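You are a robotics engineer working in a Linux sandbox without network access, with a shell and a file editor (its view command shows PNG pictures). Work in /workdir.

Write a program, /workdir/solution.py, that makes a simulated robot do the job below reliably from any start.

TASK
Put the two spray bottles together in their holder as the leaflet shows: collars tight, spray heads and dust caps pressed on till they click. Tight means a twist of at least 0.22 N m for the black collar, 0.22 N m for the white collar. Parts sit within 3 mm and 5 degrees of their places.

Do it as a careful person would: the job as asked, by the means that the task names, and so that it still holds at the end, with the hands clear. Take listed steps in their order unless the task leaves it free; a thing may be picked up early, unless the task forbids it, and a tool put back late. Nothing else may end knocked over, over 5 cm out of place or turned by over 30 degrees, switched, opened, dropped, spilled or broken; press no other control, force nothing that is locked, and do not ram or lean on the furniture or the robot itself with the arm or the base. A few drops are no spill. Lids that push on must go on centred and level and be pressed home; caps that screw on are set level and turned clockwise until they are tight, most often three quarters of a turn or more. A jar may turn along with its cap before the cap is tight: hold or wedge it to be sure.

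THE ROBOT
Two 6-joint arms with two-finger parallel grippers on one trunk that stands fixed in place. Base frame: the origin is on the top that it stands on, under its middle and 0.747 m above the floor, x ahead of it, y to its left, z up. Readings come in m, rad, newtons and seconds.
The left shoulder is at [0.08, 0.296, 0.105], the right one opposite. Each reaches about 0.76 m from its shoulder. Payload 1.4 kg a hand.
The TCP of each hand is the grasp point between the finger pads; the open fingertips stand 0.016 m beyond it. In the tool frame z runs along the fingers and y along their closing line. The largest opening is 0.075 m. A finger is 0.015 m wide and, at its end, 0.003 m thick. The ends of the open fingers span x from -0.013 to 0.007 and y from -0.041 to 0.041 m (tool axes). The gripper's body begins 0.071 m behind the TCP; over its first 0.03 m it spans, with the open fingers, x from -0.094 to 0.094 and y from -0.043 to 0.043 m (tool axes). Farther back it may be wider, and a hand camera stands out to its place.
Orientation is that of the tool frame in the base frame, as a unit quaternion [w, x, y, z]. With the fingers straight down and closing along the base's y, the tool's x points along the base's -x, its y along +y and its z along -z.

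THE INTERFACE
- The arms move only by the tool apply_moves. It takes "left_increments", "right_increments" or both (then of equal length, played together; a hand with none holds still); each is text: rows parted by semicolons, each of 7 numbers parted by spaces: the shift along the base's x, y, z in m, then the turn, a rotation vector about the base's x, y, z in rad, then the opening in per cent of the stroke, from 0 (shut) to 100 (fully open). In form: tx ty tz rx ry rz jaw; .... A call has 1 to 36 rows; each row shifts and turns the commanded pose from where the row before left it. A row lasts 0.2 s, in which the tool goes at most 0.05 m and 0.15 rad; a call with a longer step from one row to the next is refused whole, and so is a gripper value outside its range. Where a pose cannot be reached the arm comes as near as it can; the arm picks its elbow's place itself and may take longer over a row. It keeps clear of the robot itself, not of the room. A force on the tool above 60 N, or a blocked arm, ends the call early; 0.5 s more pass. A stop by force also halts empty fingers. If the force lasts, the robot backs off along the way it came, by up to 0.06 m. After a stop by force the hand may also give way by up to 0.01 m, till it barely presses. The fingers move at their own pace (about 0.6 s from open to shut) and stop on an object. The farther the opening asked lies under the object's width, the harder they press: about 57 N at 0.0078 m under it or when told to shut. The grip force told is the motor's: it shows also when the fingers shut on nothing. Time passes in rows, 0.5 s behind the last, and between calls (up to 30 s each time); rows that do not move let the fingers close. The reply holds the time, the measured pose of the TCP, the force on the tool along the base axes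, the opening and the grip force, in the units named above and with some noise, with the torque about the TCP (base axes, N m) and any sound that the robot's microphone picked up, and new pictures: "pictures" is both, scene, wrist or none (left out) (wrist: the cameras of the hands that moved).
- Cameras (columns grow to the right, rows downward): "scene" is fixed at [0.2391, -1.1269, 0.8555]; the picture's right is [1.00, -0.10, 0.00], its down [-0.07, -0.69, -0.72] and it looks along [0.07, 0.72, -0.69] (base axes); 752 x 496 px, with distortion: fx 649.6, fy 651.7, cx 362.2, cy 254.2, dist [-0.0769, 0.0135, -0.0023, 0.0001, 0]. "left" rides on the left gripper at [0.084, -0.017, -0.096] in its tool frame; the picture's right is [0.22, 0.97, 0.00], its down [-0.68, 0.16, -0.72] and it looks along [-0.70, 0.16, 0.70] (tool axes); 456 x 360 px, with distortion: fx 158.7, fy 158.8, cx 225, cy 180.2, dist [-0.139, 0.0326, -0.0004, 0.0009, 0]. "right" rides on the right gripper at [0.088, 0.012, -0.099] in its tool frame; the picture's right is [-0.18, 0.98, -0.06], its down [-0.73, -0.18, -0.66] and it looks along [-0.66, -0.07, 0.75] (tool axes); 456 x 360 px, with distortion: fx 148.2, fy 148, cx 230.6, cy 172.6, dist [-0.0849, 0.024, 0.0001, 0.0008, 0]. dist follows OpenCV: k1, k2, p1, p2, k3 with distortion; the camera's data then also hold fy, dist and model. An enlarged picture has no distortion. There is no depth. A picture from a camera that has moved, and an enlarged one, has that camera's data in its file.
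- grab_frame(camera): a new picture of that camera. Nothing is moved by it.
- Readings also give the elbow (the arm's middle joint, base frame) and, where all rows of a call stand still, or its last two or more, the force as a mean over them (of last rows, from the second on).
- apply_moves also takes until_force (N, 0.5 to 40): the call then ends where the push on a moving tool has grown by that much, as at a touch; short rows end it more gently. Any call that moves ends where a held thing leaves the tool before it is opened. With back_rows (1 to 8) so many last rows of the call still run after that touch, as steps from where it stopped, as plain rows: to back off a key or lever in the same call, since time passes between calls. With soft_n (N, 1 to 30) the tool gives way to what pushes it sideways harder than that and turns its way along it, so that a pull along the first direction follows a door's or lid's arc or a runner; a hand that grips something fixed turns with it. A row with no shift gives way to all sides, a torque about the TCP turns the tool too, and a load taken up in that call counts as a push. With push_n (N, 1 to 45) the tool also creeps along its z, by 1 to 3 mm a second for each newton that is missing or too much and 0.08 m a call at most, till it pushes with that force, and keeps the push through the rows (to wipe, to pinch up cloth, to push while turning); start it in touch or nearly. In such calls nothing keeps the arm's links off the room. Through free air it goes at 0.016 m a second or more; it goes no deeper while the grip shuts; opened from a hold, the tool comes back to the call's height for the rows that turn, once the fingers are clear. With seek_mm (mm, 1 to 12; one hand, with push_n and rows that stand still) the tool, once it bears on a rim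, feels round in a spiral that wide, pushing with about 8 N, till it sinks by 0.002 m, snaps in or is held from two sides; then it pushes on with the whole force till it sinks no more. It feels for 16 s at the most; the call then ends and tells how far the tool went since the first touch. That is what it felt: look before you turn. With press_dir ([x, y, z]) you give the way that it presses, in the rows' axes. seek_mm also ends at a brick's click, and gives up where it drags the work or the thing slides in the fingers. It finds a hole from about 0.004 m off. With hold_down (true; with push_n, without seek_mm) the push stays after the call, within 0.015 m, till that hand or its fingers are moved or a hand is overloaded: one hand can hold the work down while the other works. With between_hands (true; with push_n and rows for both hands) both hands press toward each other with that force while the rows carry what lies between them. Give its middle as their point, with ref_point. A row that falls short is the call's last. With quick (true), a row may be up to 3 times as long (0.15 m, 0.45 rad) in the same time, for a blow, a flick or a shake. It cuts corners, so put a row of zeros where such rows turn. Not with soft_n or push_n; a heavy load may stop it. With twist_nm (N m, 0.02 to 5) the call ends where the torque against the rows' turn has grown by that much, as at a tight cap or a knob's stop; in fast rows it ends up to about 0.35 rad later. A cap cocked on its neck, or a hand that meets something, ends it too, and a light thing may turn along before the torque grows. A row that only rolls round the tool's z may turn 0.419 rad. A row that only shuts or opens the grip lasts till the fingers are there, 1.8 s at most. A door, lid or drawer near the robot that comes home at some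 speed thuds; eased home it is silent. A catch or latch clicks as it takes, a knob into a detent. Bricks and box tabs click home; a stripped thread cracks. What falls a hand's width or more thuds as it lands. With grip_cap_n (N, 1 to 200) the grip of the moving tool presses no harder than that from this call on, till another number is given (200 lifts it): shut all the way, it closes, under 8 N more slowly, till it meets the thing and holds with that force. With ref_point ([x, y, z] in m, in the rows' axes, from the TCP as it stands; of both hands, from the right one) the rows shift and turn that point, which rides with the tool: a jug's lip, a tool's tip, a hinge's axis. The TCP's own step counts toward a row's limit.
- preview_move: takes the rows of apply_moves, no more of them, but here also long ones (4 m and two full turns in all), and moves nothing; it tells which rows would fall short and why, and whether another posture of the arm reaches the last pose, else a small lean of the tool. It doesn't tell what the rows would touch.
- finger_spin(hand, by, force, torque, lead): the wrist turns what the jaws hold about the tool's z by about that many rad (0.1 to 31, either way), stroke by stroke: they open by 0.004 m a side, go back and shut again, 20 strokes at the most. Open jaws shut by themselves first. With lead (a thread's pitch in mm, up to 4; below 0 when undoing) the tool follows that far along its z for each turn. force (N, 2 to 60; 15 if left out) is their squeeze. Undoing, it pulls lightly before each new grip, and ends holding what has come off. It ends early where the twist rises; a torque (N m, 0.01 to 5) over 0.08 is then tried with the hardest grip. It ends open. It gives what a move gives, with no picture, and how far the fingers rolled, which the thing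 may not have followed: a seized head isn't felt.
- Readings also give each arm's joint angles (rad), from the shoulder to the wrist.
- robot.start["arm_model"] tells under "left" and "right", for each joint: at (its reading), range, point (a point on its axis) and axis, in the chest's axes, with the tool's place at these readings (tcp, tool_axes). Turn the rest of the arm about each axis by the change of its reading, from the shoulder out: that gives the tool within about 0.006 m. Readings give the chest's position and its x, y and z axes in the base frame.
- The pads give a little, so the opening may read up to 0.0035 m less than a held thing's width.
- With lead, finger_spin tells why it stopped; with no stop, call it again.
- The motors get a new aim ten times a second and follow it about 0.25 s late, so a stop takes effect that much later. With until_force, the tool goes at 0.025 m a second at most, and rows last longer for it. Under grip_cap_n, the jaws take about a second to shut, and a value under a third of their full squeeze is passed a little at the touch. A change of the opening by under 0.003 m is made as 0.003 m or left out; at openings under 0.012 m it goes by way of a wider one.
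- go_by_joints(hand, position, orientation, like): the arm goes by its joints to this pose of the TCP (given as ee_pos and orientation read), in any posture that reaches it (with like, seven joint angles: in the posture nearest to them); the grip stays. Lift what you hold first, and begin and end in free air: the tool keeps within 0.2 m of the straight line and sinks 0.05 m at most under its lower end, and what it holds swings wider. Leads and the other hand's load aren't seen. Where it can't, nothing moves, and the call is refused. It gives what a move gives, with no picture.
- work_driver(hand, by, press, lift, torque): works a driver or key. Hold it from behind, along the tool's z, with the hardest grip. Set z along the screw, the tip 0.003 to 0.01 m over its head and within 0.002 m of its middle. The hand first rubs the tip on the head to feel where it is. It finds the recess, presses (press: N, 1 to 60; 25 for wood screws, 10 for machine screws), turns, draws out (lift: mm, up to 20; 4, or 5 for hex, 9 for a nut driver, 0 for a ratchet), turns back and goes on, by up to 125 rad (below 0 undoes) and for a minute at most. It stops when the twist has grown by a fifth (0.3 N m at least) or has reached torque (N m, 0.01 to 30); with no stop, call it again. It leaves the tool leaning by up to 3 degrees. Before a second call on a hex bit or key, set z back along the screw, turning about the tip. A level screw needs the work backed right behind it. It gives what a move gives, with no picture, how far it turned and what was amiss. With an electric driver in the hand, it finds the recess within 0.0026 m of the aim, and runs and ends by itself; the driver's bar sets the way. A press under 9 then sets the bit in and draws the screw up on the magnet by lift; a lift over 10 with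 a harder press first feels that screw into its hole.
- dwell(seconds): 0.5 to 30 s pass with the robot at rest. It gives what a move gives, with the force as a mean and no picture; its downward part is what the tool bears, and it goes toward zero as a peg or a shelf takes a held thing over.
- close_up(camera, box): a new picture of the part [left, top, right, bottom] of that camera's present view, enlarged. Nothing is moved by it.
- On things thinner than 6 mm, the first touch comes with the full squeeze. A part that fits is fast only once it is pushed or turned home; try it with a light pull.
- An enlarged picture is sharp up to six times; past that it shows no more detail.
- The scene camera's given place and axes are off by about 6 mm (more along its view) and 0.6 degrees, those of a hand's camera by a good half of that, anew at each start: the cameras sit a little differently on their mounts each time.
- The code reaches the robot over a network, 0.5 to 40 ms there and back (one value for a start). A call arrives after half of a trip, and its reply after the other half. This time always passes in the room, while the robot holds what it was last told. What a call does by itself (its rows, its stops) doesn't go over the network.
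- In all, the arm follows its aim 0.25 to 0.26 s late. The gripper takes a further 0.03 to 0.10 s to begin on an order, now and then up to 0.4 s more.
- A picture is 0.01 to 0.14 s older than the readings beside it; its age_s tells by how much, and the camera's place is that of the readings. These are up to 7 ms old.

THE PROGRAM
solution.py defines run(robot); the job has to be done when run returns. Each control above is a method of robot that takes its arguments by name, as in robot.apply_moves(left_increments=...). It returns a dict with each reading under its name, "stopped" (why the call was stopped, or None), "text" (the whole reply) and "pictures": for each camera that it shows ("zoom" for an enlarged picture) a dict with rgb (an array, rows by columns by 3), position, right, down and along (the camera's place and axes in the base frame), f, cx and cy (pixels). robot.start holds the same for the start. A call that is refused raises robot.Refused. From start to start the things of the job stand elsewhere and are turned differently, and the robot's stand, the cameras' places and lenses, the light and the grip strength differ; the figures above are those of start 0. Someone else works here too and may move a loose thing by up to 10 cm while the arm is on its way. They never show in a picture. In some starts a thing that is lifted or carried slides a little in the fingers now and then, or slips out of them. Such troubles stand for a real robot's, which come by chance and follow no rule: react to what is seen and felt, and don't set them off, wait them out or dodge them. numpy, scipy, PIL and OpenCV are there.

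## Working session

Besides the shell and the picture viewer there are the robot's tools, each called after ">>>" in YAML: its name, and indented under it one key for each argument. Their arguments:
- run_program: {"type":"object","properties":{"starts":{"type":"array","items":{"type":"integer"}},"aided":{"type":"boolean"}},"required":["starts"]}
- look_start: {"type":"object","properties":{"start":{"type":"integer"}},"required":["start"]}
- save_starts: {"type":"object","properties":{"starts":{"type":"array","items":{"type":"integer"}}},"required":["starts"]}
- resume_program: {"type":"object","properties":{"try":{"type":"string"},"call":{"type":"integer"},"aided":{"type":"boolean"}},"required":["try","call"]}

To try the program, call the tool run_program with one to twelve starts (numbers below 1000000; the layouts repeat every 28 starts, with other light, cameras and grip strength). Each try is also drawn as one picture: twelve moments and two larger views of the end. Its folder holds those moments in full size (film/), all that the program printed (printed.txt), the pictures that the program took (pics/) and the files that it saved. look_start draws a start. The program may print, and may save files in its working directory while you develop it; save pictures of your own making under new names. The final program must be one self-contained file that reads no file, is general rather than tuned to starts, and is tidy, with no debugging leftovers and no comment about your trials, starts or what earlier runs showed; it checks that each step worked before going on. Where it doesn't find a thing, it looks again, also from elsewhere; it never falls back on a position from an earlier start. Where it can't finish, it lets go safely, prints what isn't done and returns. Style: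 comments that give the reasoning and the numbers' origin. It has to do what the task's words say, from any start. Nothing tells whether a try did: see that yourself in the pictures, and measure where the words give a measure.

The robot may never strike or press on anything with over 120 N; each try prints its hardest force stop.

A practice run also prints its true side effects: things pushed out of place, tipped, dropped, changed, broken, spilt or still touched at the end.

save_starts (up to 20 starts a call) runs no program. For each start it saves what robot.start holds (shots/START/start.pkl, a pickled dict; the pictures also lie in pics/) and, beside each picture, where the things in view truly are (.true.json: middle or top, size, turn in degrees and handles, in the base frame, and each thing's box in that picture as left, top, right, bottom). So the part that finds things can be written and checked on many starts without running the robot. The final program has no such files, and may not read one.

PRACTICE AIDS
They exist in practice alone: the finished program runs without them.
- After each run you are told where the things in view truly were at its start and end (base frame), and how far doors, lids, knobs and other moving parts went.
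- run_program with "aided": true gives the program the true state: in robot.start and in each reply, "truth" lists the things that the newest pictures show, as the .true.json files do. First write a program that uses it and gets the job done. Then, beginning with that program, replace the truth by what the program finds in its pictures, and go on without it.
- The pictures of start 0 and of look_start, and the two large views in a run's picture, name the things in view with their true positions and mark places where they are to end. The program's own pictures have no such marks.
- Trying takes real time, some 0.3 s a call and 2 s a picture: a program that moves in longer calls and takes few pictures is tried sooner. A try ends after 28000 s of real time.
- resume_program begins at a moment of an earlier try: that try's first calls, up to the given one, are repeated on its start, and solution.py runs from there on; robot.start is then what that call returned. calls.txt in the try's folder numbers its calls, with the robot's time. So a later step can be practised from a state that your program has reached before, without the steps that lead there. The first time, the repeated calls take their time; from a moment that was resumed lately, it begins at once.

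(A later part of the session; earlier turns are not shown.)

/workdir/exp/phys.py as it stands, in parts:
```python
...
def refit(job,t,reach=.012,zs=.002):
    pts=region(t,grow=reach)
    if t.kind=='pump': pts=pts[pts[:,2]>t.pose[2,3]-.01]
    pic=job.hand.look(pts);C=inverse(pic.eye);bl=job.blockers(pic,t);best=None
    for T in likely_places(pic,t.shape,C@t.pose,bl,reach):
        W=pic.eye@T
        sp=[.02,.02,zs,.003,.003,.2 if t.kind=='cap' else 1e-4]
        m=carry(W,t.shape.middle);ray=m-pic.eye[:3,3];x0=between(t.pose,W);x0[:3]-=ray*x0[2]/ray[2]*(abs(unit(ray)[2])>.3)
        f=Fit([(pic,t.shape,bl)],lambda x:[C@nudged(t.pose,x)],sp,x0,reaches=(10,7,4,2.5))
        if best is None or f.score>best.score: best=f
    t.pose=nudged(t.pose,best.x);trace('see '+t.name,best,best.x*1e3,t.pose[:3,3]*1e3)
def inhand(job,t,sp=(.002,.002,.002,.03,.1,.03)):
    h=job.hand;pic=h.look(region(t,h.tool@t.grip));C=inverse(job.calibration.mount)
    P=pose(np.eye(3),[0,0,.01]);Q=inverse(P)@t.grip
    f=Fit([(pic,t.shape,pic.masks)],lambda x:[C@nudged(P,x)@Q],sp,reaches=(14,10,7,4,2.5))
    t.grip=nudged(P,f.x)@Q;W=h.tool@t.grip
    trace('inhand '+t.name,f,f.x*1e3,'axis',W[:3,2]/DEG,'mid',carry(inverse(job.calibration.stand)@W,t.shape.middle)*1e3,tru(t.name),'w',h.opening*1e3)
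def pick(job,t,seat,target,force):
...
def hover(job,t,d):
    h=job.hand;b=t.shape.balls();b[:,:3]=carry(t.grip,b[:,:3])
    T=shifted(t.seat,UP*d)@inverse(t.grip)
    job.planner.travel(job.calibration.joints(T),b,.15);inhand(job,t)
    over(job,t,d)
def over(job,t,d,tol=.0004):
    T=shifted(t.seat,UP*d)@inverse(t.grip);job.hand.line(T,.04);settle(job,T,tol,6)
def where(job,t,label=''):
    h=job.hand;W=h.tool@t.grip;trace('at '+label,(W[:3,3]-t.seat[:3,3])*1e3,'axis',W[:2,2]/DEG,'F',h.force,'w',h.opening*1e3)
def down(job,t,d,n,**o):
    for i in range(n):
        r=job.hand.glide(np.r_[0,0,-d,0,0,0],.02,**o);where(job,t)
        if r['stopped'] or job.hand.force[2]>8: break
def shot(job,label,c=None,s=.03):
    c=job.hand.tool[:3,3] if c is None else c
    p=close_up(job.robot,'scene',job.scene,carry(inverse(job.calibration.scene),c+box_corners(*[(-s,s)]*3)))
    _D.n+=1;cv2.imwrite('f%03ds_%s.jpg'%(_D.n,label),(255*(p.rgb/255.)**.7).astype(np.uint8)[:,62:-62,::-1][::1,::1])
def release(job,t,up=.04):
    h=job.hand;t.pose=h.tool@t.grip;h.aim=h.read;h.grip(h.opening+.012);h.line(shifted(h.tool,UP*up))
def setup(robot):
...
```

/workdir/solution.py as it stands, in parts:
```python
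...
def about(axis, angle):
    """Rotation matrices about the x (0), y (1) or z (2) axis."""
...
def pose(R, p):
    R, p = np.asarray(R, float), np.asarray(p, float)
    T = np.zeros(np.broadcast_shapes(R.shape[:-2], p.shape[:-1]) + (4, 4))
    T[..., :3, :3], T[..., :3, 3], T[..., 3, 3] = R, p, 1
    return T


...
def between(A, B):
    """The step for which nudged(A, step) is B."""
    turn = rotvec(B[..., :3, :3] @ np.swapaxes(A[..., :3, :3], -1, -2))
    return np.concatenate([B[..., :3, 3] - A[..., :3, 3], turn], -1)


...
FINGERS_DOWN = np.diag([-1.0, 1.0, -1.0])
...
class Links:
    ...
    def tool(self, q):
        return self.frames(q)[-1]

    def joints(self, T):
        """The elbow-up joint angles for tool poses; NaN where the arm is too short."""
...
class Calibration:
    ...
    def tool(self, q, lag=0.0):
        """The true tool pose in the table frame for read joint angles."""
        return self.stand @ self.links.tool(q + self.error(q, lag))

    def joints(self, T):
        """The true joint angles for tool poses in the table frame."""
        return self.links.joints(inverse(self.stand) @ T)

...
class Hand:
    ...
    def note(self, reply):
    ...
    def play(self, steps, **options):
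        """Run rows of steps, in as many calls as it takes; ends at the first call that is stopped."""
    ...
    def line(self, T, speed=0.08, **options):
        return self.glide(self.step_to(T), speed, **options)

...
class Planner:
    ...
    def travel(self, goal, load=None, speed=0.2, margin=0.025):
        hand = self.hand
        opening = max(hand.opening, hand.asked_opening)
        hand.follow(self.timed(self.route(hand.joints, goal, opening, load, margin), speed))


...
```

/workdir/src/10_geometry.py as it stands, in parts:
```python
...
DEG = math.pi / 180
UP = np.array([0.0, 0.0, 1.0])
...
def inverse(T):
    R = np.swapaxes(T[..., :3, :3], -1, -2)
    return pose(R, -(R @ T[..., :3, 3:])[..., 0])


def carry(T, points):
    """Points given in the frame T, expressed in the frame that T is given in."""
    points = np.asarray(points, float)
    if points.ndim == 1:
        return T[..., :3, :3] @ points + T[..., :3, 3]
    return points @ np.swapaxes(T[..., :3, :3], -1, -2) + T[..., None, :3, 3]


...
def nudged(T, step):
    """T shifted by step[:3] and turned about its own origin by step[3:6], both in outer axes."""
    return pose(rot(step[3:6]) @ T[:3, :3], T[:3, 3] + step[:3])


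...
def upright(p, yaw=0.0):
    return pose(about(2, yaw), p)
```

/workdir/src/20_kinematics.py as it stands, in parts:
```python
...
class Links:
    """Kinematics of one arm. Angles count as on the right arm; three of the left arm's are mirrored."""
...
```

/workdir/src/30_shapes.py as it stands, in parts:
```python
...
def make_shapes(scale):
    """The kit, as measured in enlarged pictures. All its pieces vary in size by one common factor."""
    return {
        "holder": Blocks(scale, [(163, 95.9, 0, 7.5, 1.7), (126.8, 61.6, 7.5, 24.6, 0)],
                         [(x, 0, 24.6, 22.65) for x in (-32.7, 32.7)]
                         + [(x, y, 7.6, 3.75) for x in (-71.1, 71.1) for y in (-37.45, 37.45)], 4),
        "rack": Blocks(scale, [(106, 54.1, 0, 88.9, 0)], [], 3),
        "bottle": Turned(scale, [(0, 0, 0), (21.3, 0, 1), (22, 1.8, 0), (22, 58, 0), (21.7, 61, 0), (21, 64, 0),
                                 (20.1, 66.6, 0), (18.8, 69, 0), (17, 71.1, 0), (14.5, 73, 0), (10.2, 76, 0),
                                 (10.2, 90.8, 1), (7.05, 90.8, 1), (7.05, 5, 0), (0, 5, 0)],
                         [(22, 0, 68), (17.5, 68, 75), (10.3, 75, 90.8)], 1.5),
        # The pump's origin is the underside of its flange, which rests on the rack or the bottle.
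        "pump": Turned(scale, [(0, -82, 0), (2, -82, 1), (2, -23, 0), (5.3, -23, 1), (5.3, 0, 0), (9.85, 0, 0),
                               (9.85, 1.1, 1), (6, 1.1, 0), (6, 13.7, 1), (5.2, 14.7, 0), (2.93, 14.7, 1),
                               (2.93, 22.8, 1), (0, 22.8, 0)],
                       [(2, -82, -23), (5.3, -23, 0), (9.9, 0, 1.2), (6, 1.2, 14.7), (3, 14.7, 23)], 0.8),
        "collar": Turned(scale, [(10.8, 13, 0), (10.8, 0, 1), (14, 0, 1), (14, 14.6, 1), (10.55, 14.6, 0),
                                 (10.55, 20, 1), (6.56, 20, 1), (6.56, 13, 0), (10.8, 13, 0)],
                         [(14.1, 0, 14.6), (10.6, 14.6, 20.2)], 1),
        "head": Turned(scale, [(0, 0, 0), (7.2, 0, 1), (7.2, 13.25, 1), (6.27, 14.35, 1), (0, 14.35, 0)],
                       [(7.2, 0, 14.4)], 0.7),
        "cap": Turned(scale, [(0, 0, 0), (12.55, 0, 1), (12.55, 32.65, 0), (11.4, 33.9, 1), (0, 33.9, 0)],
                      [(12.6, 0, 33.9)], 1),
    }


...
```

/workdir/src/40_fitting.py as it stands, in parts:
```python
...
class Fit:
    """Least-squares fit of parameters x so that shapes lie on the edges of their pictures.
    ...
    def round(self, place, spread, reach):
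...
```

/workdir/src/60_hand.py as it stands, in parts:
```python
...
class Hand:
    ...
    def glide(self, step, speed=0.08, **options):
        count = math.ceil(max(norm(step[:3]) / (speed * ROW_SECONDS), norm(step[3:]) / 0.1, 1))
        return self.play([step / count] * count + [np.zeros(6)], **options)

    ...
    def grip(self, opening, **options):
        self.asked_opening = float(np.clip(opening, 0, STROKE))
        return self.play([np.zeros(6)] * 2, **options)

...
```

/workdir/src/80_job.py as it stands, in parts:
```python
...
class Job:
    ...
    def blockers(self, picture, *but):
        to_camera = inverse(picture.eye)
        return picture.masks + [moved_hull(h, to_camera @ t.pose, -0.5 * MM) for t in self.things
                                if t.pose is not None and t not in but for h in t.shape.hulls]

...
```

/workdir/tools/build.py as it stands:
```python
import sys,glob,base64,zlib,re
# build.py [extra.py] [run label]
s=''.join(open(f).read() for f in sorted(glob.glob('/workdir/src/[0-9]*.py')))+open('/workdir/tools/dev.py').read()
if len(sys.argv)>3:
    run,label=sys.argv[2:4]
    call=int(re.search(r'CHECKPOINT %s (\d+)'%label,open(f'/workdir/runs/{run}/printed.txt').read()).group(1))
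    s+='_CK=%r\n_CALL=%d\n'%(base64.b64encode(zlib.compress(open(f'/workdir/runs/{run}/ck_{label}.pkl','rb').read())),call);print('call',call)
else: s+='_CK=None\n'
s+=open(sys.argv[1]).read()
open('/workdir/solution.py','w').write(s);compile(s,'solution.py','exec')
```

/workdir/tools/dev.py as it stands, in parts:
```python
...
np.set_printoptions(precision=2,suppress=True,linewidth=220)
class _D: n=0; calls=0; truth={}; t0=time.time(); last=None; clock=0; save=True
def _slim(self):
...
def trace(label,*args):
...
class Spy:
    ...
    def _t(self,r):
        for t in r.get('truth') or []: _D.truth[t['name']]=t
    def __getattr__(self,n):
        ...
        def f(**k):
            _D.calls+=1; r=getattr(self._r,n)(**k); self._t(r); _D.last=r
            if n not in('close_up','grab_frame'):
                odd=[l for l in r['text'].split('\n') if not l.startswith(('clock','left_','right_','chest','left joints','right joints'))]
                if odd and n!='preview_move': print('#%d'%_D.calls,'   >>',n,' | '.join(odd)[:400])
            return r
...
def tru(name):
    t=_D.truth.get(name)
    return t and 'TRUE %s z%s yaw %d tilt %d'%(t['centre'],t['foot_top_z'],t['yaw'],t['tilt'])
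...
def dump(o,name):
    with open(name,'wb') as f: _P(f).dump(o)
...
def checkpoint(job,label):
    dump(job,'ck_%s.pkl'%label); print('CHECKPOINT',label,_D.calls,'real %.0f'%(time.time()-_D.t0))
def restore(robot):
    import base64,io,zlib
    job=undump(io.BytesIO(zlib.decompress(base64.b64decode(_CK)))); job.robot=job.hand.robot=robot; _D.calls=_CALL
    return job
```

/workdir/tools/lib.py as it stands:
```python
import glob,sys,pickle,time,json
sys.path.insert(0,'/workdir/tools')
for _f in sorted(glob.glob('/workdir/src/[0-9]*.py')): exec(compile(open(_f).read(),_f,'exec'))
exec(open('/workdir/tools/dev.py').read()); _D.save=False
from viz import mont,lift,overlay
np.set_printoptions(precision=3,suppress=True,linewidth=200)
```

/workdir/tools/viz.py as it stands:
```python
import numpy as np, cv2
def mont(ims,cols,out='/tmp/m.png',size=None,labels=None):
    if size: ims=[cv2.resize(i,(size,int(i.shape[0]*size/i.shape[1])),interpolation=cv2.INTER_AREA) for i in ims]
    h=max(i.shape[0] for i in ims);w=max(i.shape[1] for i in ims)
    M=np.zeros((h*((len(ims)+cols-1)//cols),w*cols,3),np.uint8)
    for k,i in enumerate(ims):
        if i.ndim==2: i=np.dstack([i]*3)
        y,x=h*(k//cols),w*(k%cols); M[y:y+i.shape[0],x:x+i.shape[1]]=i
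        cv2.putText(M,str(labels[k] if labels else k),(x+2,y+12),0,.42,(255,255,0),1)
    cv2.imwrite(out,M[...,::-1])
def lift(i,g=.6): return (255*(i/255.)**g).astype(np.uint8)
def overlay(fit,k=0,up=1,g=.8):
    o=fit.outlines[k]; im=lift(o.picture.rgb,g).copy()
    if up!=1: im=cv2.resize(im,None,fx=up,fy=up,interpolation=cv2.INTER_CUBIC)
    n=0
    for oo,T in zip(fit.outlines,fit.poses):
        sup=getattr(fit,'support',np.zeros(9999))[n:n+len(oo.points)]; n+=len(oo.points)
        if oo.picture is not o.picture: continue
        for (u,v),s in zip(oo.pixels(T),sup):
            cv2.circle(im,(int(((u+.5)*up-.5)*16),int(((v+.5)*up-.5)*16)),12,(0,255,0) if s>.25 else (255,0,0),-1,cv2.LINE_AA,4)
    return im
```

View /tmp/m.png

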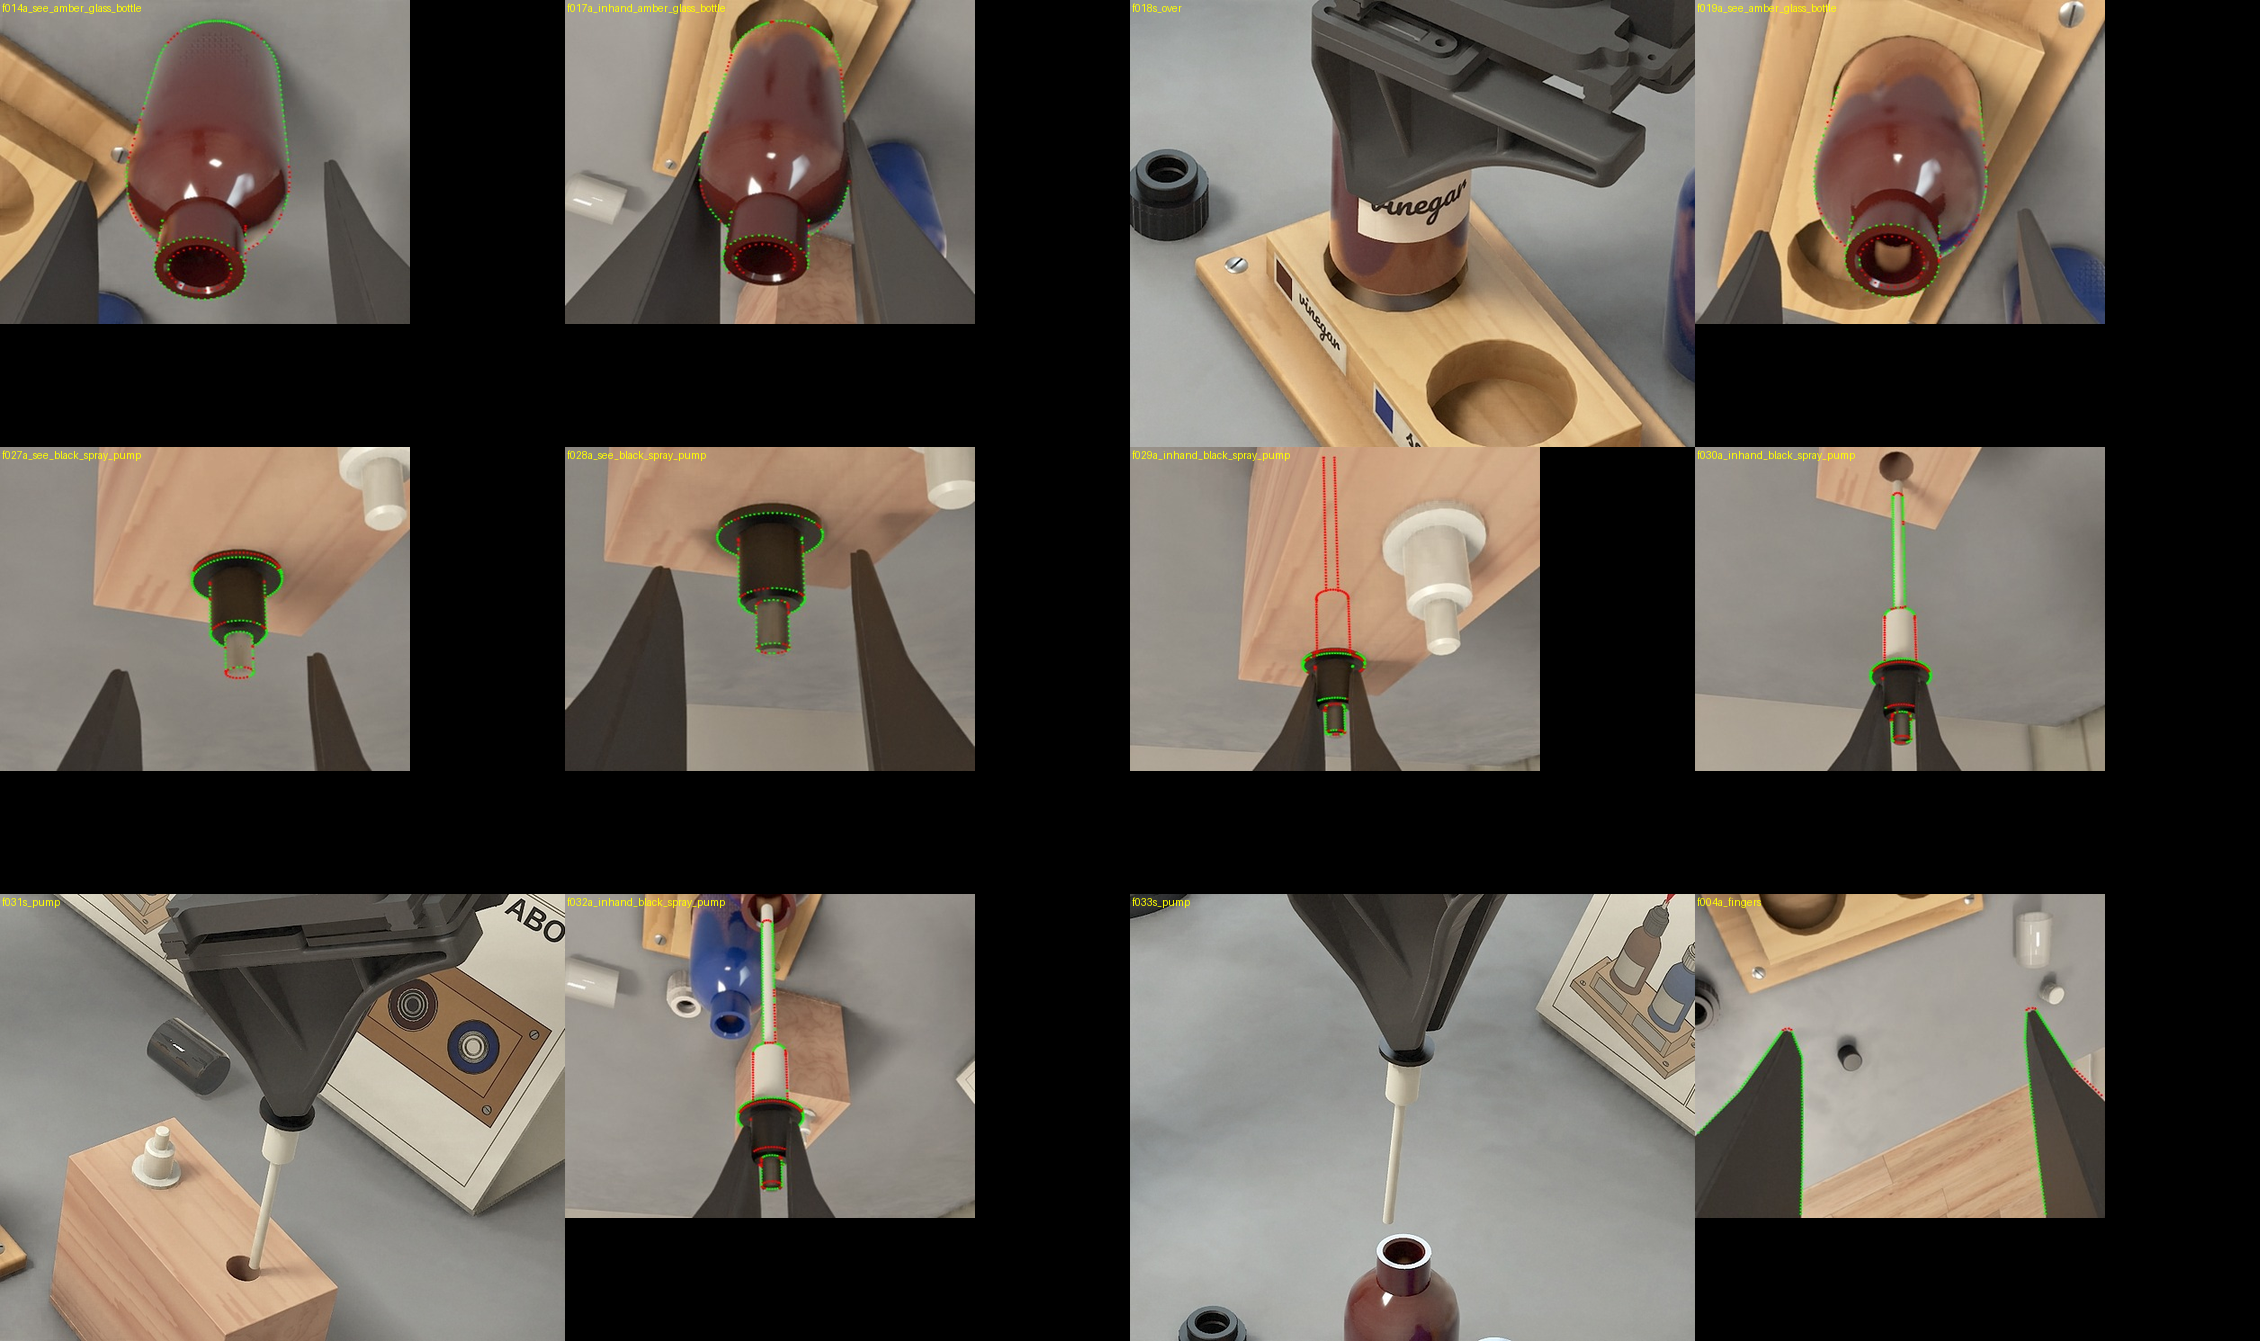

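```bash
cd /workdir && python - <<'E'
s=open('tools/dev.py').read()
s=s.replace("self._t(r); _D.last=r\n","self._t(r); _D.last=r; _D.log.append((_D.calls,n,k,{a:b for a,b in r.items() if a not in('pictures','truth')}))\n").replace("save=True","save=True; log=[]")
open('tools/dev.py','w').write(s)
E
cat > tools/x.sh <<'E'
#!/bin/bash
# x.sh body.py [run label] : phys helpers + body -> solution.py
cat /workdir/exp/phys.py $1 > /tmp/e.py; python /workdir/tools/build.py /tmp/e.py $2 $3
E
chmod +x tools/x.sh
cat > exp/e2.py <<'E'
def run(robot):
    robot=Spy(robot);job=restore(robot);h=job.hand;L=h.links;out=[]
    def rec(tag):
        r=_D.last;out.append((tag,L.joints(h.aim),h.q.copy(),np.array(r[h.side+'_wrist_force']),h.force,np.array(r[h.side+'_torque']),r['clock']))
    def go(q,tag,z=1):
        h.play([between(h.aim,L.tool(q))]+[np.zeros(6)]*z);rec(tag)
    h.asked_opening=0
    T=pose(about(2,-.4)@about(1,-.15)@FINGERS_DOWN,[.33,-.46,.08])
    job.planner.travel(job.calibration.joints(T));rec('travel')
    for i in range(4): go(L.joints(h.aim),'still')
    q0=L.joints(h.aim)
    for j in range(6):
        for k in [1,2,3,4,5,6,5,4,3,2,1,0]:
            go(q0+np.eye(6)[j]*k*(.002 if j<3 else .005),'j%d'%j)
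    T[2,3]=.022;h.line(T);rec('line')
    for i in range(10): h.play([np.r_[0,0,-.003,0,0,0],np.zeros(6),np.zeros(6)]);rec('press')
    for i in range(3): h.note(robot.dwell(seconds=1));rec('dwell')
    for i in range(5): h.play([np.r_[0,0,.008,0,0,0],np.zeros(6),np.zeros(6)]);rec('unpress')
    pickle.dump(out,open('out.pkl','wb'));print(_D.last['text'])
E
tools/x.sh exp/e2.py 008_start8 bottles
```

```text
call 111
```

>>> resume_program:
  try: "008_start8"
  call: 111
  aided: true

```text
start 8: the program ran to its end; ended at 214 s after 96 calls; force stops 0; side effects: none; picture: runs/009_start8/film.png
truly, at the start (base frame, m): amber glass bottle middle [0.29, -0.251, 0.036], turned 67.0 degrees; black spray pump middle [0.544, -0.414, 0.051], turned 13.0 degrees; blue glass bottle middle [0.431, -0.306, 0.036], turned 78.0 degrees; white spray pump middle [0.499, -0.378, 0.051], turned 38.0 degrees; black collar middle [0.238, -0.326, 0.001], turned 161.0 degrees; black spray head middle [0.255, -0.428, -0.002], turned -52.0 degrees; grey dust cap middle [0.479, -0.213, 0.003], turned -29.0 degrees; white collar middle [0.434, -0.438, 0.001], turned 13.0 degrees; white spray head middle [0.382, -0.544, -0.002], turned 159.0 degrees; clear dust cap middle [0.399, -0.492, 0.003], turned -132.0 degrees; pump rack middle [0.521, -0.396, 0.035], turned -39.0 degrees; leaflet middle [0.495, -0.061, 0.123], turned -31.0 degrees
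truly, at the end (base frame, m): amber glass bottle middle [0.327, -0.339, 0.044], turned 43.0 degrees; black spray pump middle [0.544, -0.414, 0.051], turned 13.0 degrees; blue glass bottle middle [0.38, -0.378, 0.044], turned 108.0 degrees; white spray pump middle [0.499, -0.378, 0.051], turned 38.0 degrees; black spray head middle [0.255, -0.428, -0.002], turned -52.0 degrees; grey dust cap middle [0.479, -0.213, 0.003], turned -29.0 degrees; white collar middle [0.434, -0.438, 0.001], turned 13.0 degrees; white spray head middle [0.382, -0.544, -0.002], turned 159.0 degrees; clear dust cap middle [0.399, -0.492, 0.003], turned -132.0 degrees; pump rack middle [0.521, -0.396, 0.035], turned -39.0 degrees; leaflet middle [0.495, -0.061, 0.123], turned -31.0 degrees
clock: 213.6
left_ee_pos: [0.3016, 0.2439, 0.2951]
left_orientation: [0.467, -0.001, 0.877, -0.116]
left_wrist_force: [0.0, -0.2, -0.4]
left_mean force: [0.0, 0.18, 0.0]
left_torque: [0.0, 0.03, -0.02]
left_width: 0.0751
left_gripper_force: 0.1
left_joint angles: [0.134, -0.642, 0.0, 1.845, 0.937, 1.48, 0.187]
left_elbow: [-0.0769, 0.318, 0.3171]
right_ee_pos: [0.3155, -0.4551, 0.0125]
right_orientation: [0.041, 0.189, 0.981, -0.013]
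right_wrist_force: [-0.1, 0.3, -0.2]
right_mean force: [-0.16, 0.29, -0.38]
right_torque: [0.03, 0.0, -0.01]
right_width: 0.0
right_gripper_force: 0.0
right_joint angles: [-0.525, 0.274, 0.0, 1.958, 0.822, 1.569, -0.145]
right_elbow: [0.139, -0.3461, 0.3591]
right joints allow a turn about the tool's z of: [2.269, -1.92]
chest position: [-0.0, -0.0, 0.105]
chest axes: [[1.0, 0.0, 0.0], [0.0, 1.0, 0.0], [0.0, 0.0, 1.0]]
```

```bash
cd /workdir && cat > /tmp/t2.py <<'E'
exec(open('/workdir/tools/lib.py').read())
st=pickle.load(open('shots/8/start.pkl','rb'));L=Links(st['arm_model']['right'])
out=pickle.load(open('runs/009_start8/out.pkl','rb'))
np.set_printoptions(precision=1)
def J(q): return np.column_stack([between(L.tool(q),L.tool(q+1e-5*e))/1e-5 for e in np.eye(6)])
q0=out[4][1]
for tag,a,q,F,Fm,Tq,c in out:
    if tag[0]=='j' or tag in('travel','still'): print(tag,(a-q0)[int(tag[1])].round(3)*1e3 if tag[0]=='j' else '',(q-q0)*1e3)
    else: print(tag,L.tool(q)[:3,3]*1e3,(a-q)*1e3,Fm,(-J(q).T@np.r_[Fm,Tq]*10))
E
python /tmp/t2.py
```

```text
travel  [  7.9   1.2  27.6 -33.1   0.2   9.4]
still  [  6.1  -0.1  29.2 -34.    2.    9.6]
still  [  6.1  -0.1  29.2 -34.    2.    9.6]
still  [  6.1  -0.1  29.2 -34.    2.    9.6]
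still  [  6.1  -0.1  29.2 -34.    2.    9.6]
j0 2.0 [  6.1  -0.1  29.2 -34.    2.    9.6]
j0 4.0 [  5.   -0.2  30.7 -32.9   0.6   8.5]
j0 6.0 [  6.    0.1  30.4 -32.9   0.6   7.6]
j0 8.0 [  9.2   0.2  31.  -32.9  -1.1   8.5]
j0 10.0 [  9.2   1.2  29.6 -31.3   1.6  10.7]
j0 12.0 [  9.4   0.5  31.7 -32.7   1.6  10.9]
j0 10.0 [  9.6   0.8  31.3 -32.6   1.6  11.1]
j0 8.0 [  8.   -0.3  32.6 -32.9   1.5   9.5]
j0 6.0 [  6.4   0.1  32.6 -33.2   1.3   7.9]
j0 4.0 [  4.4  -0.5  32.4 -32.5   1.2   6. ]
j0 2.0 [  4.4  -0.5  32.4 -32.5   1.2   6. ]
j0 0.0 [  4.4  -0.5  32.4 -32.5   1.2   6. ]
j1 2.0 [  4.4  -0.5  32.4 -32.5   1.2   6. ]
j1 4.0 [  3.9  -0.   32.3 -32.8   1.1   5.5]
j1 6.0 [  2.1   0.1  32.9 -33.6   1.    3.7]
j1 8.0 [  1.    4.6  31.1 -31.8   0.3   2.6]
j1 10.0 [  1.4   9.   29.8 -34.2  -1.6   3.1]
j1 12.0 [  1.4   9.   29.8 -34.2  -1.6   3.1]
j1 10.0 [  1.4   9.   29.8 -34.2  -1.6   3.1]
j1 8.0 [  1.4   9.   29.8 -34.2  -1.6   3.1]
j1 6.0 [  1.4   9.   29.8 -34.2  -1.6   3.1]
j1 4.0 [  0.7   7.3  31.5 -34.2  -1.6   2.3]
j1 2.0 [ -0.5   3.1  31.3 -33.6  -3.1   1.2]
j1 0.0 [  1.6   3.8  31.1 -32.8  -0.3   3.1]
j2 2.0 [  1.    4.2  30.9 -33.1  -0.4   2.6]
j2 4.0 [  1.    4.4  30.5 -31.    0.3   2.6]
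j2 6.0 [  1.8   4.7  30.1 -30.9   0.3   3.4]
j2 8.0 [  3.7   1.3  36.4 -33.   -1.4   5. ]
j2 10.0 [  2.1   3.9  34.4 -29.9  -0.2   3.7]
j2 12.0 [  1.8   2.6  39.9 -31.5  -1.5   3.1]
j2 10.0 [  2.4   2.2  40.  -31.2  -1.4   3.6]
j2 8.0 [  1.8   2.6  39.9 -31.5  -1.5   3.1]
j2 6.0 [  2.7   2.5  38.4 -29.9  -1.4   3.9]
j2 4.0 [  0.7   1.3  35.8 -34.4  -2.3   2.4]
j2 2.0 [  2.1   0.8  36.4 -35.2  -0.3   3.7]
j2 -0.0 [  1.7   1.9  33.  -32.9  -0.3   3.3]
j3 5.0 [  2.2   0.7  34.5 -33.1  -0.3   3.8]
j3 10.0 [  2.4  -1.8  34.3 -30.5  -0.3   4. ]
j3 15.0 [  1.2  -2.2  34.6 -23.4  -2.2   2.8]
j3 20.0 [ -0.4  -1.2  35.1 -15.9  -3.5   0.9]
j3 25.0 [ -0.3   0.9  33.3 -12.5  -2.1   2.9]
j3 30.0 [  0.7  -2.3  35.9 -13.7  -2.7   2. ]
j3 25.0 [  2.   -1.3  36.5 -13.4  -2.    3.2]
j3 20.0 [  1.7  -1.1  36.2 -13.4  -2.    3. ]
j3 15.0 [  0.9  -0.9  36.  -14.   -0.2   2.1]
j3 10.0 [  0.9   0.4  34.3 -18.    0.4   2.1]
j3 5.0 [  0.2  -3.   37.8 -28.3  -0.9   3.8]
j3 0.0 [  1.1  -1.7  35.6 -33.7  -1.    2.7]
j4 5.0 [  2.5  -0.8  35.1 -38.    4.1   3.9]
j4 10.0 [ -0.4  -1.1  35.1 -37.7   3.9   3. ]
j4 15.0 [  2.6  -0.2  33.9 -36.3  13.    3.6]
j4 20.0 [  0.3  -2.7  36.8 -38.5  12.2   3.2]
j4 25.0 [  3.3  -2.1  36.5 -38.3  23.2   5.8]
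j4 30.0 [ -0.7  -2.   36.3 -38.3  22.9   3.7]
j4 25.0 [  2.2  -2.3  36.3 -37.9  23.1   4.7]
j4 20.0 [  1.5  -1.9  35.8 -37.2  21.2   4.1]
j4 15.0 [ -0.5  -1.2  35.  -35.1  15.3   2.4]
j4 10.0 [  2.4  -0.8  35.7 -36.1  15.6   5.2]
j4 5.0 [  1.2  -1.3  36.1 -36.7  11.1   4.3]
j4 -0.0 [  1.9  -1.5  31.  -28.8   3.5   3.3]
j5 5.0 [  3.   -1.6  30.6 -29.5   1.2   8.5]
j5 10.0 [  1.4  -3.5  32.3 -31.2   0.5   8.8]
j5 15.0 [  2.3  -3.7  32.5 -31.2   0.9  16. ]
j5 20.0 [  2.9  -3.   31.6 -31.    1.1  20.5]
j5 25.0 [  0.9  -3.1  31.8 -31.1   1.1  22.8]
j5 30.0 [  0.8  -2.3  30.9 -30.3  -0.4  30.7]
j5 25.0 [  0.8  -2.2  31.2 -30.6  -0.4  30.7]
j5 20.0 [  0.8  -2.2  31.2 -30.6  -0.4  30.7]
j5 15.0 [  0.7  -3.1  31.8 -31.1   1.2  24.6]
j5 10.0 [  0.2  -1.8  31.  -31.6   0.8  17.8]
j5 5.0 [ -0.3  -1.6  30.8 -31.6   0.6  13.4]
j5 -0.0 [  1.   -0.2  29.3 -29.5   1.1   8.4]
line [ 318.5 -455.2    6.3] [ -4.5  -6.8 -14.9  26.5  -1.9  -8. ] [ 0.6 -0.5  0.2] [-0.2  1.2  3.   1.7 -0.5  0.7]
press [ 318.4 -456.2    5.9] [-1.5 -4.2 -7.  16.  -1.7 -6.9] [-0.2  0.2  4.8] [-0.1 13.3  9.1 -1.5 -0.4 -0.1]
press [ 318.6 -455.9    5.8] [-2.1  3.8 -4.6  9.3 -0.4 -5.7] [-0.3  0.5  7.4] [-0.9 20.7 14.  -2.3 -0.1 -0.1]
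press [ 318.5 -455.9    5.7] [-2.   9.   1.3 -1.7 -0.3 -5.5] [ 0.1 -0.4  9.2] [ 0.9 25.3 19.3 -1.9 -1.  -0. ]
press [ 318.6 -455.8    5.6] [ -2.4  13.9   7.6 -12.9  -0.4  -5.9] [-0.5  0.4 11.3] [ 0.1 31.1 21.1 -3.9 -0.7 -0.3]
press [ 318.3 -455.3    5.5] [ -3.6  24.6   6.5 -18.1  -1.1  -7.1] [-0.5 -0.2 12.4] [ 1.4 34.4 24.5 -3.3 -1.1  0.2]
press [ 318.3 -455.3    5.4] [ -4.2  32.    9.7 -26.2  -2.4  -7.6] [-1.2  0.8 14.4] [-0.3 39.2 25.2 -6.  -0.6  0. ]
press [ 318.2 -455.4    5.3] [ -3.8  37.5  15.3 -37.3  -2.3  -7.2] [-1.2  1.2 16.9] [-1.4 46.  29.5 -7.1 -0.3 -0.1]
press [ 318.  -455.5    5.2] [ -2.2  48.4  14.3 -41.5  -0.2  -5.8] [-0.9  1.2 18.1] [-1.8 48.4 32.1 -7.3  0.1 -0.1]
press [ 318.  -455.5    5.1] [ -2.2  54.   19.8 -52.6  -0.2  -5.8] [-2.   1.8 18.8] [ -1.5  49.9  29.8 -10.    0.2  -0.4]
press [ 317.8 -455.7    5. ] [ -1.1  60.   24.8 -63.5  -0.2  -7. ] [-2.1  1.8 22.9] [ -1.2  61.6  38.4 -10.7  -0.4  -0.5]
dwell [ 317.8 -455.7    5. ] [ -1.1  60.   24.8 -63.5  -0.2  -7. ] [-2.5  1.3 22.7] [  0.5  60.4  37.1 -11.2  -1.   -0.2]
dwell [ 317.8 -455.7    5. ] [ -1.1  60.   24.8 -63.5  -0.2  -7. ] [-2.1  1.3 22.5] [  0.2  60.   37.8 -10.5  -1.   -0.3]
dwell [ 317.8 -455.7    5. ] [ -1.1  60.   24.8 -63.5  -0.2  -7. ] [-2.1  1.2 22.8] [  0.2  60.8  38.4 -10.8  -1.   -0.2]
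unpress [ 317.9 -455.6    5.2] [ -1.2  46.4   8.2 -31.5   0.4  -7.1] [-0.9  0.9 16.6] [-0.9 44.7 29.8 -6.6 -0.2 -0.3]
unpress [ 317.7 -456.3    5.2] [ 1.  31.2 -7.1 -1.   0.7 -5. ] [-0.7  0.6 11.2] [ 0.  30.1 19.9 -4.6 -0.4 -0.5]
unpress [ 317.7 -456.3    5.5] [  1.   18.1 -23.5  28.6   0.7  -5. ] [-0.5  0.3  3.8] [-0.4 10.   5.8 -2.1 -0.2  0.3]
unpress [ 315.7 -455.3    7.9] [  0.6   2.5 -28.8  32.9  -0.8  -4.9] [-1.2  0.4 -0.2] [ 1.  -1.9 -4.9 -3.1 -0.4 -0.1]
unpress [ 315.5 -455.1   12.5] [  0.9  -8.8 -29.1  35.7   0.3  -4.6] [-0.2  0.3 -0.4] [-0.4 -1.5 -1.9 -0.8  0.6 -0.2]
```

```bash
cd /workdir
cat exp/shapeopt.py; ls runs/008_start8/pics | tail -12; cat runs/008_start8/pics/$(ls runs/008_start8/pics | grep json | tail -1)
```

```text
import sys; sys.path.insert(0,'/workdir/tools')
from lib import *
from scipy.spatial import cKDTree
def refine(mk,P,free,items,spread,iters=6,reaches=(6,5,4,3,2.5,2.5),prior=3.0,bias=False):
    """items: list of [pic,T,blockers]; joint GN of shape parameters with the poses eliminated"""
    P=np.array(P,float)
    for it in range(iters):
        reach=reaches[min(it,len(reaches)-1)]
        S=mk(P); Ss=[]
        for j in free:
            Q=P.copy();Q[j]+=.002;Ss.append(mk(Q))
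        A=np.eye(len(free))/prior**2;b=np.zeros(len(free));sc=[]
        for item in items:
            pic,T,bl=item[:3]; sp=np.array(item[3] if len(item)>3 else spread)
            f=Fit([(pic,S,bl)],lambda x:[nudged(T,x)],sp,reaches=(reach,reach));T=item[1]=f.poses[0];sc.append(f.score)
            o=Outline(pic,S,T,bl)
            if len(o.points)<12: continue
            n=o.normals(T);px=o.pixels(T);pl,cl=o.crossings(T,reach)
            tr=cl*np.exp(-.5*(pl/(.4*reach))**2);k=tr.argmax(1);r=np.arange(len(k));w=tr[r,k]/4;d=pl[r,k]
            eye=np.linalg.solve(T[:3,:3],-T[:3,3]);Js=[]
            for S2 in Ss:
                p2,_=S2.edges(eye);dist,idx=cKDTree(p2).query(o.points);w=w*(dist<2e-5)
                Js.append(((pic.project(carry(T,p2[idx]))-px)*n).sum(1)/.002)
            Js=np.array(Js).T
            Jp=np.column_stack([((o.pixels(nudged(T,s))-px)*n).sum(1) for s in np.diag(sp)*1e-3])*1e3
            Hpp=Jp.T@(Jp*w[:,None])+np.eye(6);Hsp=Js.T@(Jp*w[:,None])
            A+=Js.T@(Js*w[:,None])-Hsp@np.linalg.solve(Hpp,Hsp.T);b+=Js.T@(w*d)-Hsp@np.linalg.solve(Hpp,Jp.T@(w*d))
        P[free]+=np.linalg.solve(A,b)
        if it in(0,iters-2,iters-1): print('%.3f'%np.mean(sc),P.round(2))
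    print('sd',np.sqrt(np.diag(np.linalg.inv(A))).round(2))
    return P
135_zoom.json
135_zoom.png
143_zoom.json
143_zoom.png
145_zoom.json
145_zoom.png
146_zoom.json
146_zoom.png
148_zoom.json
148_zoom.png
153_zoom.json
153_zoom.png
{"position": [0.5982, -0.9845, 0.6673], "right": [0.9072, 0.4206, 0.0], "down": [0.2425, -0.5231, -0.817], "along": [-0.3436, 0.7412, -0.5766], "f": 2687.3, "cx": 267.1, "cy": 177.2, "age_s": 0.032}
```

```bash
cd /workdir && python - <<'E'
s=open('exp/phys.py').read()
s=s.replace("h.aim=h.read;h.grip(h.opening+.012)","h.glide(between(h.aim,h.read));h.grip(h.opening+.012)")
s=s.replace("""    f=Fit([(pic,t.shape,pic.masks)],lambda x:[C@nudged(P,x)@Q],sp,reaches=(14,10,7,4,2.5))
""","""    bl=job.blockers(pic,t)
    f=max([Fit([(pic,t.shape,bl)],lambda x:[C@nudged(P,x)@Q],sp,[0,0,0,0,a,0],reaches=(14,10,7,4,2.5)) for a in (-.08,0,.08)],key=lambda f:f.score)
    _D.pics.append((t.name,'hand',pic,f.poses[0],bl))
""")
s=s.replace("t.pose=nudged(t.pose,best.x);","t.pose=nudged(t.pose,best.x);_D.pics.append((t.name,'see',pic,best.poses[0],bl));")
s=s.replace("    _D.n+=1;cv2.imwrite('f%03ds","    _D.pics.append((label,'scene',p,inverse(job.calibration.scene)@job.hand.tool,[]));_D.n+=1;cv2.imwrite('f%03ds")
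s=s.replace("'F',h.force,'w',h.opening*1e3)\ndef down","'F',h.force,'w',h.opening*1e3,'aim',between(h.read,h.aim)*1e3)\ndef down").replace("job.hand.force[2]>8","job.hand.force[2]>3")
s+='''_D.pics=[]
def status(job,label=''):
    h=job.hand;r=_D.last;trace(label,'tcp',h.tool[:3,3]*1e3,'z',h.tool[:2,2]/DEG,'q6 %.2f'%h.q[5],'F',h.force,'T',r.get(h.side+'_torque'),'w',h.opening*1e3,'aim',between(h.read,h.aim)*1e3)
'''
open('exp/phys.py','w').write(s)
s=open('src/30_shapes.py').read()
s=s.replace("(2, -23, 0), (5.3, -23, 1), (5.3, 0, 0)","(2, -21, 0), (5.8, -21, 1), (5.8, 0, 0)")
open('src/30_shapes.py','w').write(s)
E
cat > exp/e3.py <<'E'
def run(robot):
    robot=Spy(robot);job=restore(robot);h=job.hand;s=job.calibration.scale;P=job.P
    job.shapes=make_shapes(s)
    for t in job.things: t.shape=job.shapes.get(t.kind,t.shape)
    try:
        for n,x in(('amber glass bottle',-1),('blue glass bottle',1)):
            t=P[n];seat=upright(carry(job.holder.pose,[x*.0327*s,0,.0075*s]))
            pick(job,t,seat,[],30);hover(job,t,.04);over(job,t,.021)
            down(job,t,.006,8);release(job,t,.06);t.pose=seat;refit(job,t,.006,.004);trace(tru(n))
        checkpoint(job,'bottles')
        for n,b in(('black spray pump','amber glass bottle'),('white spray pump','blue glass bottle')):
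            t=P[n];b=P[b];seat=upright(carry(b.pose,UP*b.shape.top))
            P['pump rack'].pose=upright([.535,-.394,0],-39*DEG)
            pick(job,t,seat,[b],30);shot(job,'pump',h.tool[:3,3]-UP*.05,.045);hover(job,t,.092);shot(job,'pump',h.tool[:3,3]-UP*.06,.045)
            over(job,t,.06,.002);inhand(job,t);over(job,t,.025);down(job,t,.005,8);inhand(job,t);release(job,t,.02);refit(job,t,.004,.004);trace(tru(n),tru('pump rack'))
        checkpoint(job,'pumps')
        for n,b,p in(('black collar','amber glass bottle','black spray pump'),('white collar','blue glass bottle','white spray pump')):
            t=P[n];b=P[b];seat=upright(carry(b.pose,UP*(b.shape.top-.012)))
            pick(job,t,seat,[b,P[p]],30);hover(job,t,.042);over(job,t,.016);shot(job,'collar',h.tool[:3,3]-UP*.01,.025)
            down(job,t,.003,8);inhand(job,t);shot(job,'collar',h.tool[:3,3]-UP*.01,.025);checkpoint(job,n[:5]+'set');release(job,t,.03);refit(job,t,.004,.004);trace(tru(n))
        checkpoint(job,'collars')
    finally: dump(_D.pics,'pics.pkl')
E
tools/x.sh exp/e3.py 008_start8 cal
```

```text
call 32
```

>>> resume_program:
  try: "008_start8"
  call: 32
  aided: true

```text
start 8: the program ran to its end; ended at 256 s after 222 calls; force stops 0; side effects: the hand isn't clear of mist soap pump; picture: runs/010_start8/film.png
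truly, at the start (base frame, m): amber glass bottle middle [0.29, -0.251, 0.036], turned 67.0 degrees; black spray pump middle [0.544, -0.414, 0.051], turned 13.0 degrees; blue glass bottle middle [0.431, -0.306, 0.036], turned 78.0 degrees; white spray pump middle [0.499, -0.378, 0.051], turned 38.0 degrees; black collar middle [0.238, -0.326, 0.001], turned 161.0 degrees; black spray head middle [0.255, -0.428, -0.002], turned -52.0 degrees; grey dust cap middle [0.479, -0.213, 0.003], turned -29.0 degrees; white collar middle [0.434, -0.438, 0.001], turned 13.0 degrees; white spray head middle [0.382, -0.544, -0.002], turned 159.0 degrees; clear dust cap middle [0.399, -0.492, 0.003], turned -132.0 degrees; pump rack middle [0.521, -0.396, 0.035], turned -39.0 degrees; leaflet middle [0.495, -0.061, 0.123], turned -31.0 degrees
truly, at the end (base frame, m): amber glass bottle middle [0.327, -0.34, 0.044], turned 41.0 degrees; black spray pump middle [0.326, -0.34, 0.061], turned 12.0 degrees; blue glass bottle middle [0.381, -0.378, 0.044], turned 108.0 degrees; white spray pump middle [0.381, -0.378, 0.061], turned 38.0 degrees; black collar middle [0.327, -0.34, 0.096], turned -139.0 degrees; black spray head middle [0.255, -0.428, -0.002], turned -52.0 degrees; grey dust cap middle [0.479, -0.213, 0.003], turned -29.0 degrees; white collar middle [0.381, -0.378, 0.096], turned 73.0 degrees; white spray head middle [0.382, -0.544, -0.002], turned 159.0 degrees; clear dust cap middle [0.399, -0.492, 0.003], turned -132.0 degrees; pump rack middle [0.521, -0.396, 0.035], turned -39.0 degrees; leaflet middle [0.495, -0.061, 0.123], turned -31.0 degrees
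38.09   93.75] TRUE [0.325, -0.34, 0.099] z[0.089, 0.109] yaw -140 tilt 0 w 26.600
CHECKPOINT blackset 209 real 175
#213 see black collar [f41 s0.54 sh0.85 su1.1] [ 1.45 -0.31 -4.04  1.35  0.72  0.  ] [ 341.53 -338.45   92.21]
#213 TRUE [0.327, -0.34, 0.096] z[0.086, 0.106] yaw -139 tilt 0
#213 plan white collar [-35. -30. -25. -20. -15. -10.  -5.   0.   5.  10.  15.  20.  25.  30.  35.  40.  45.] -> 10.000 0.570
#215 see white collar [f42 s0.49 sh1.00 su1.1] [14.17 -0.08 -3.3   0.71 -0.68 -0.  ] [ 448.17 -438.08   -3.3 ]
#217 see white collar [f43 s0.44 sh1.00 su0.5] [0.01 0.22 0.86 0.5  0.02 0.  ] [ 448.18 -437.86   -2.45]
#222 settle 3 [-0.28  0.89  0.03  4.86  6.56  1.06]
#223 gripped 27.000 28.100 [ 0.39 -0.76  1.55]
#224 inhand white collar [f44 s0.43 sh0.81 su0.7] [ 0.05 -0.65 -1.1  -5.35 -4.58  0.75] axis [-0.24 -0.03 57.3 ] mid [ 446.98 -435.96   -5.17] TRUE [0.434, -0.437, 0.001] z[-0.009, 0.011] yaw 13 tilt 0 w 27.000
#226 inhand white collar [f45 s0.46 sh0.81 su0.2] [-0.   -0.05  0.05  5.67  3.35 -1.04] axis [ 0.42 -0.3  57.29] mid [ 446.15 -435.98   37.04] TRUE [0.433, -0.436, 0.042] z[0.032, 0.053] yaw 13 tilt 0 w 27.000
#228 inhand white collar [f46 s0.49 sh0.81 su0.1] [ 0.03  0.01 -0.06 -1.47 -1.77  0.27] axis [-0.62  0.23 57.29] mid [ 394.08 -376.83  126.24] TRUE [0.378, -0.378, 0.132] z[0.121, 0.142] yaw 73 tilt 1 w 27.000
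#235 settle 5 [-0.14 -0.25 -0.37 -3.56 -3.02 -3.13]
#242 settle 5 [-0.74  0.26 -1.68  2.49  4.58  0.73]
#244 at  [ 1.04  0.14 16.22] axis [-0.38  0.15] F [ 0.   0.2 -0.1] w 27.000 aim [ 1.36  2.67 -2.01  2.64  4.9   0.52]
#245 at  [ 1.53  0.05 12.58] axis [-0.26  0.14] F [ 1.  -0.3 -0.4] w 27.000 aim [ 0.86  2.77 -1.41  2.49  2.91  0.54]
#246 at  [ 2.43 -0.09 10.24] axis [-0.49  0.16] F [-0.4 -0.3  0.7] w 27.000 aim [ 0.16  3.47 -2.01  2.79  6.89  0.5 ]
#247 at  [ 2.11 -0.01  8.64] axis [-0.49  0.16] F [0.2 0.1 2.3] w 27.000 aim [ 0.46  3.27 -3.41  2.79  6.89  0.5 ]
#248 at  [2.77 0.05 8.36] axis [-0.94  0.2 ] F [ 0.2 -0.6  5.1] w 27.000 aim [-0.04  3.37 -6.01  3.39 14.85  0.42]
#249 inhand white collar [f48 s0.53 sh0.72 su0.2] [ 0.2   0.05 -0.24 -2.45 11.67  0.52] axis [-0.2  -0.09 57.3 ] mid [ 396.45 -375.43   90.77] TRUE [0.381, -0.378, 0.096] z[0.086, 0.106] yaw 72 tilt 0 w 27.000
CHECKPOINT whiteset 250 real 200
#254 see white collar [f50 s0.54 sh0.93 su0.1] [ 0.11 -0.97 -0.39  0.05  0.27  0.  ] [ 395.77 -376.41   93.38]
#254 TRUE [0.381, -0.378, 0.096] z[0.086, 0.106] yaw 73 tilt 0
CHECKPOINT collars 254 real 202
```

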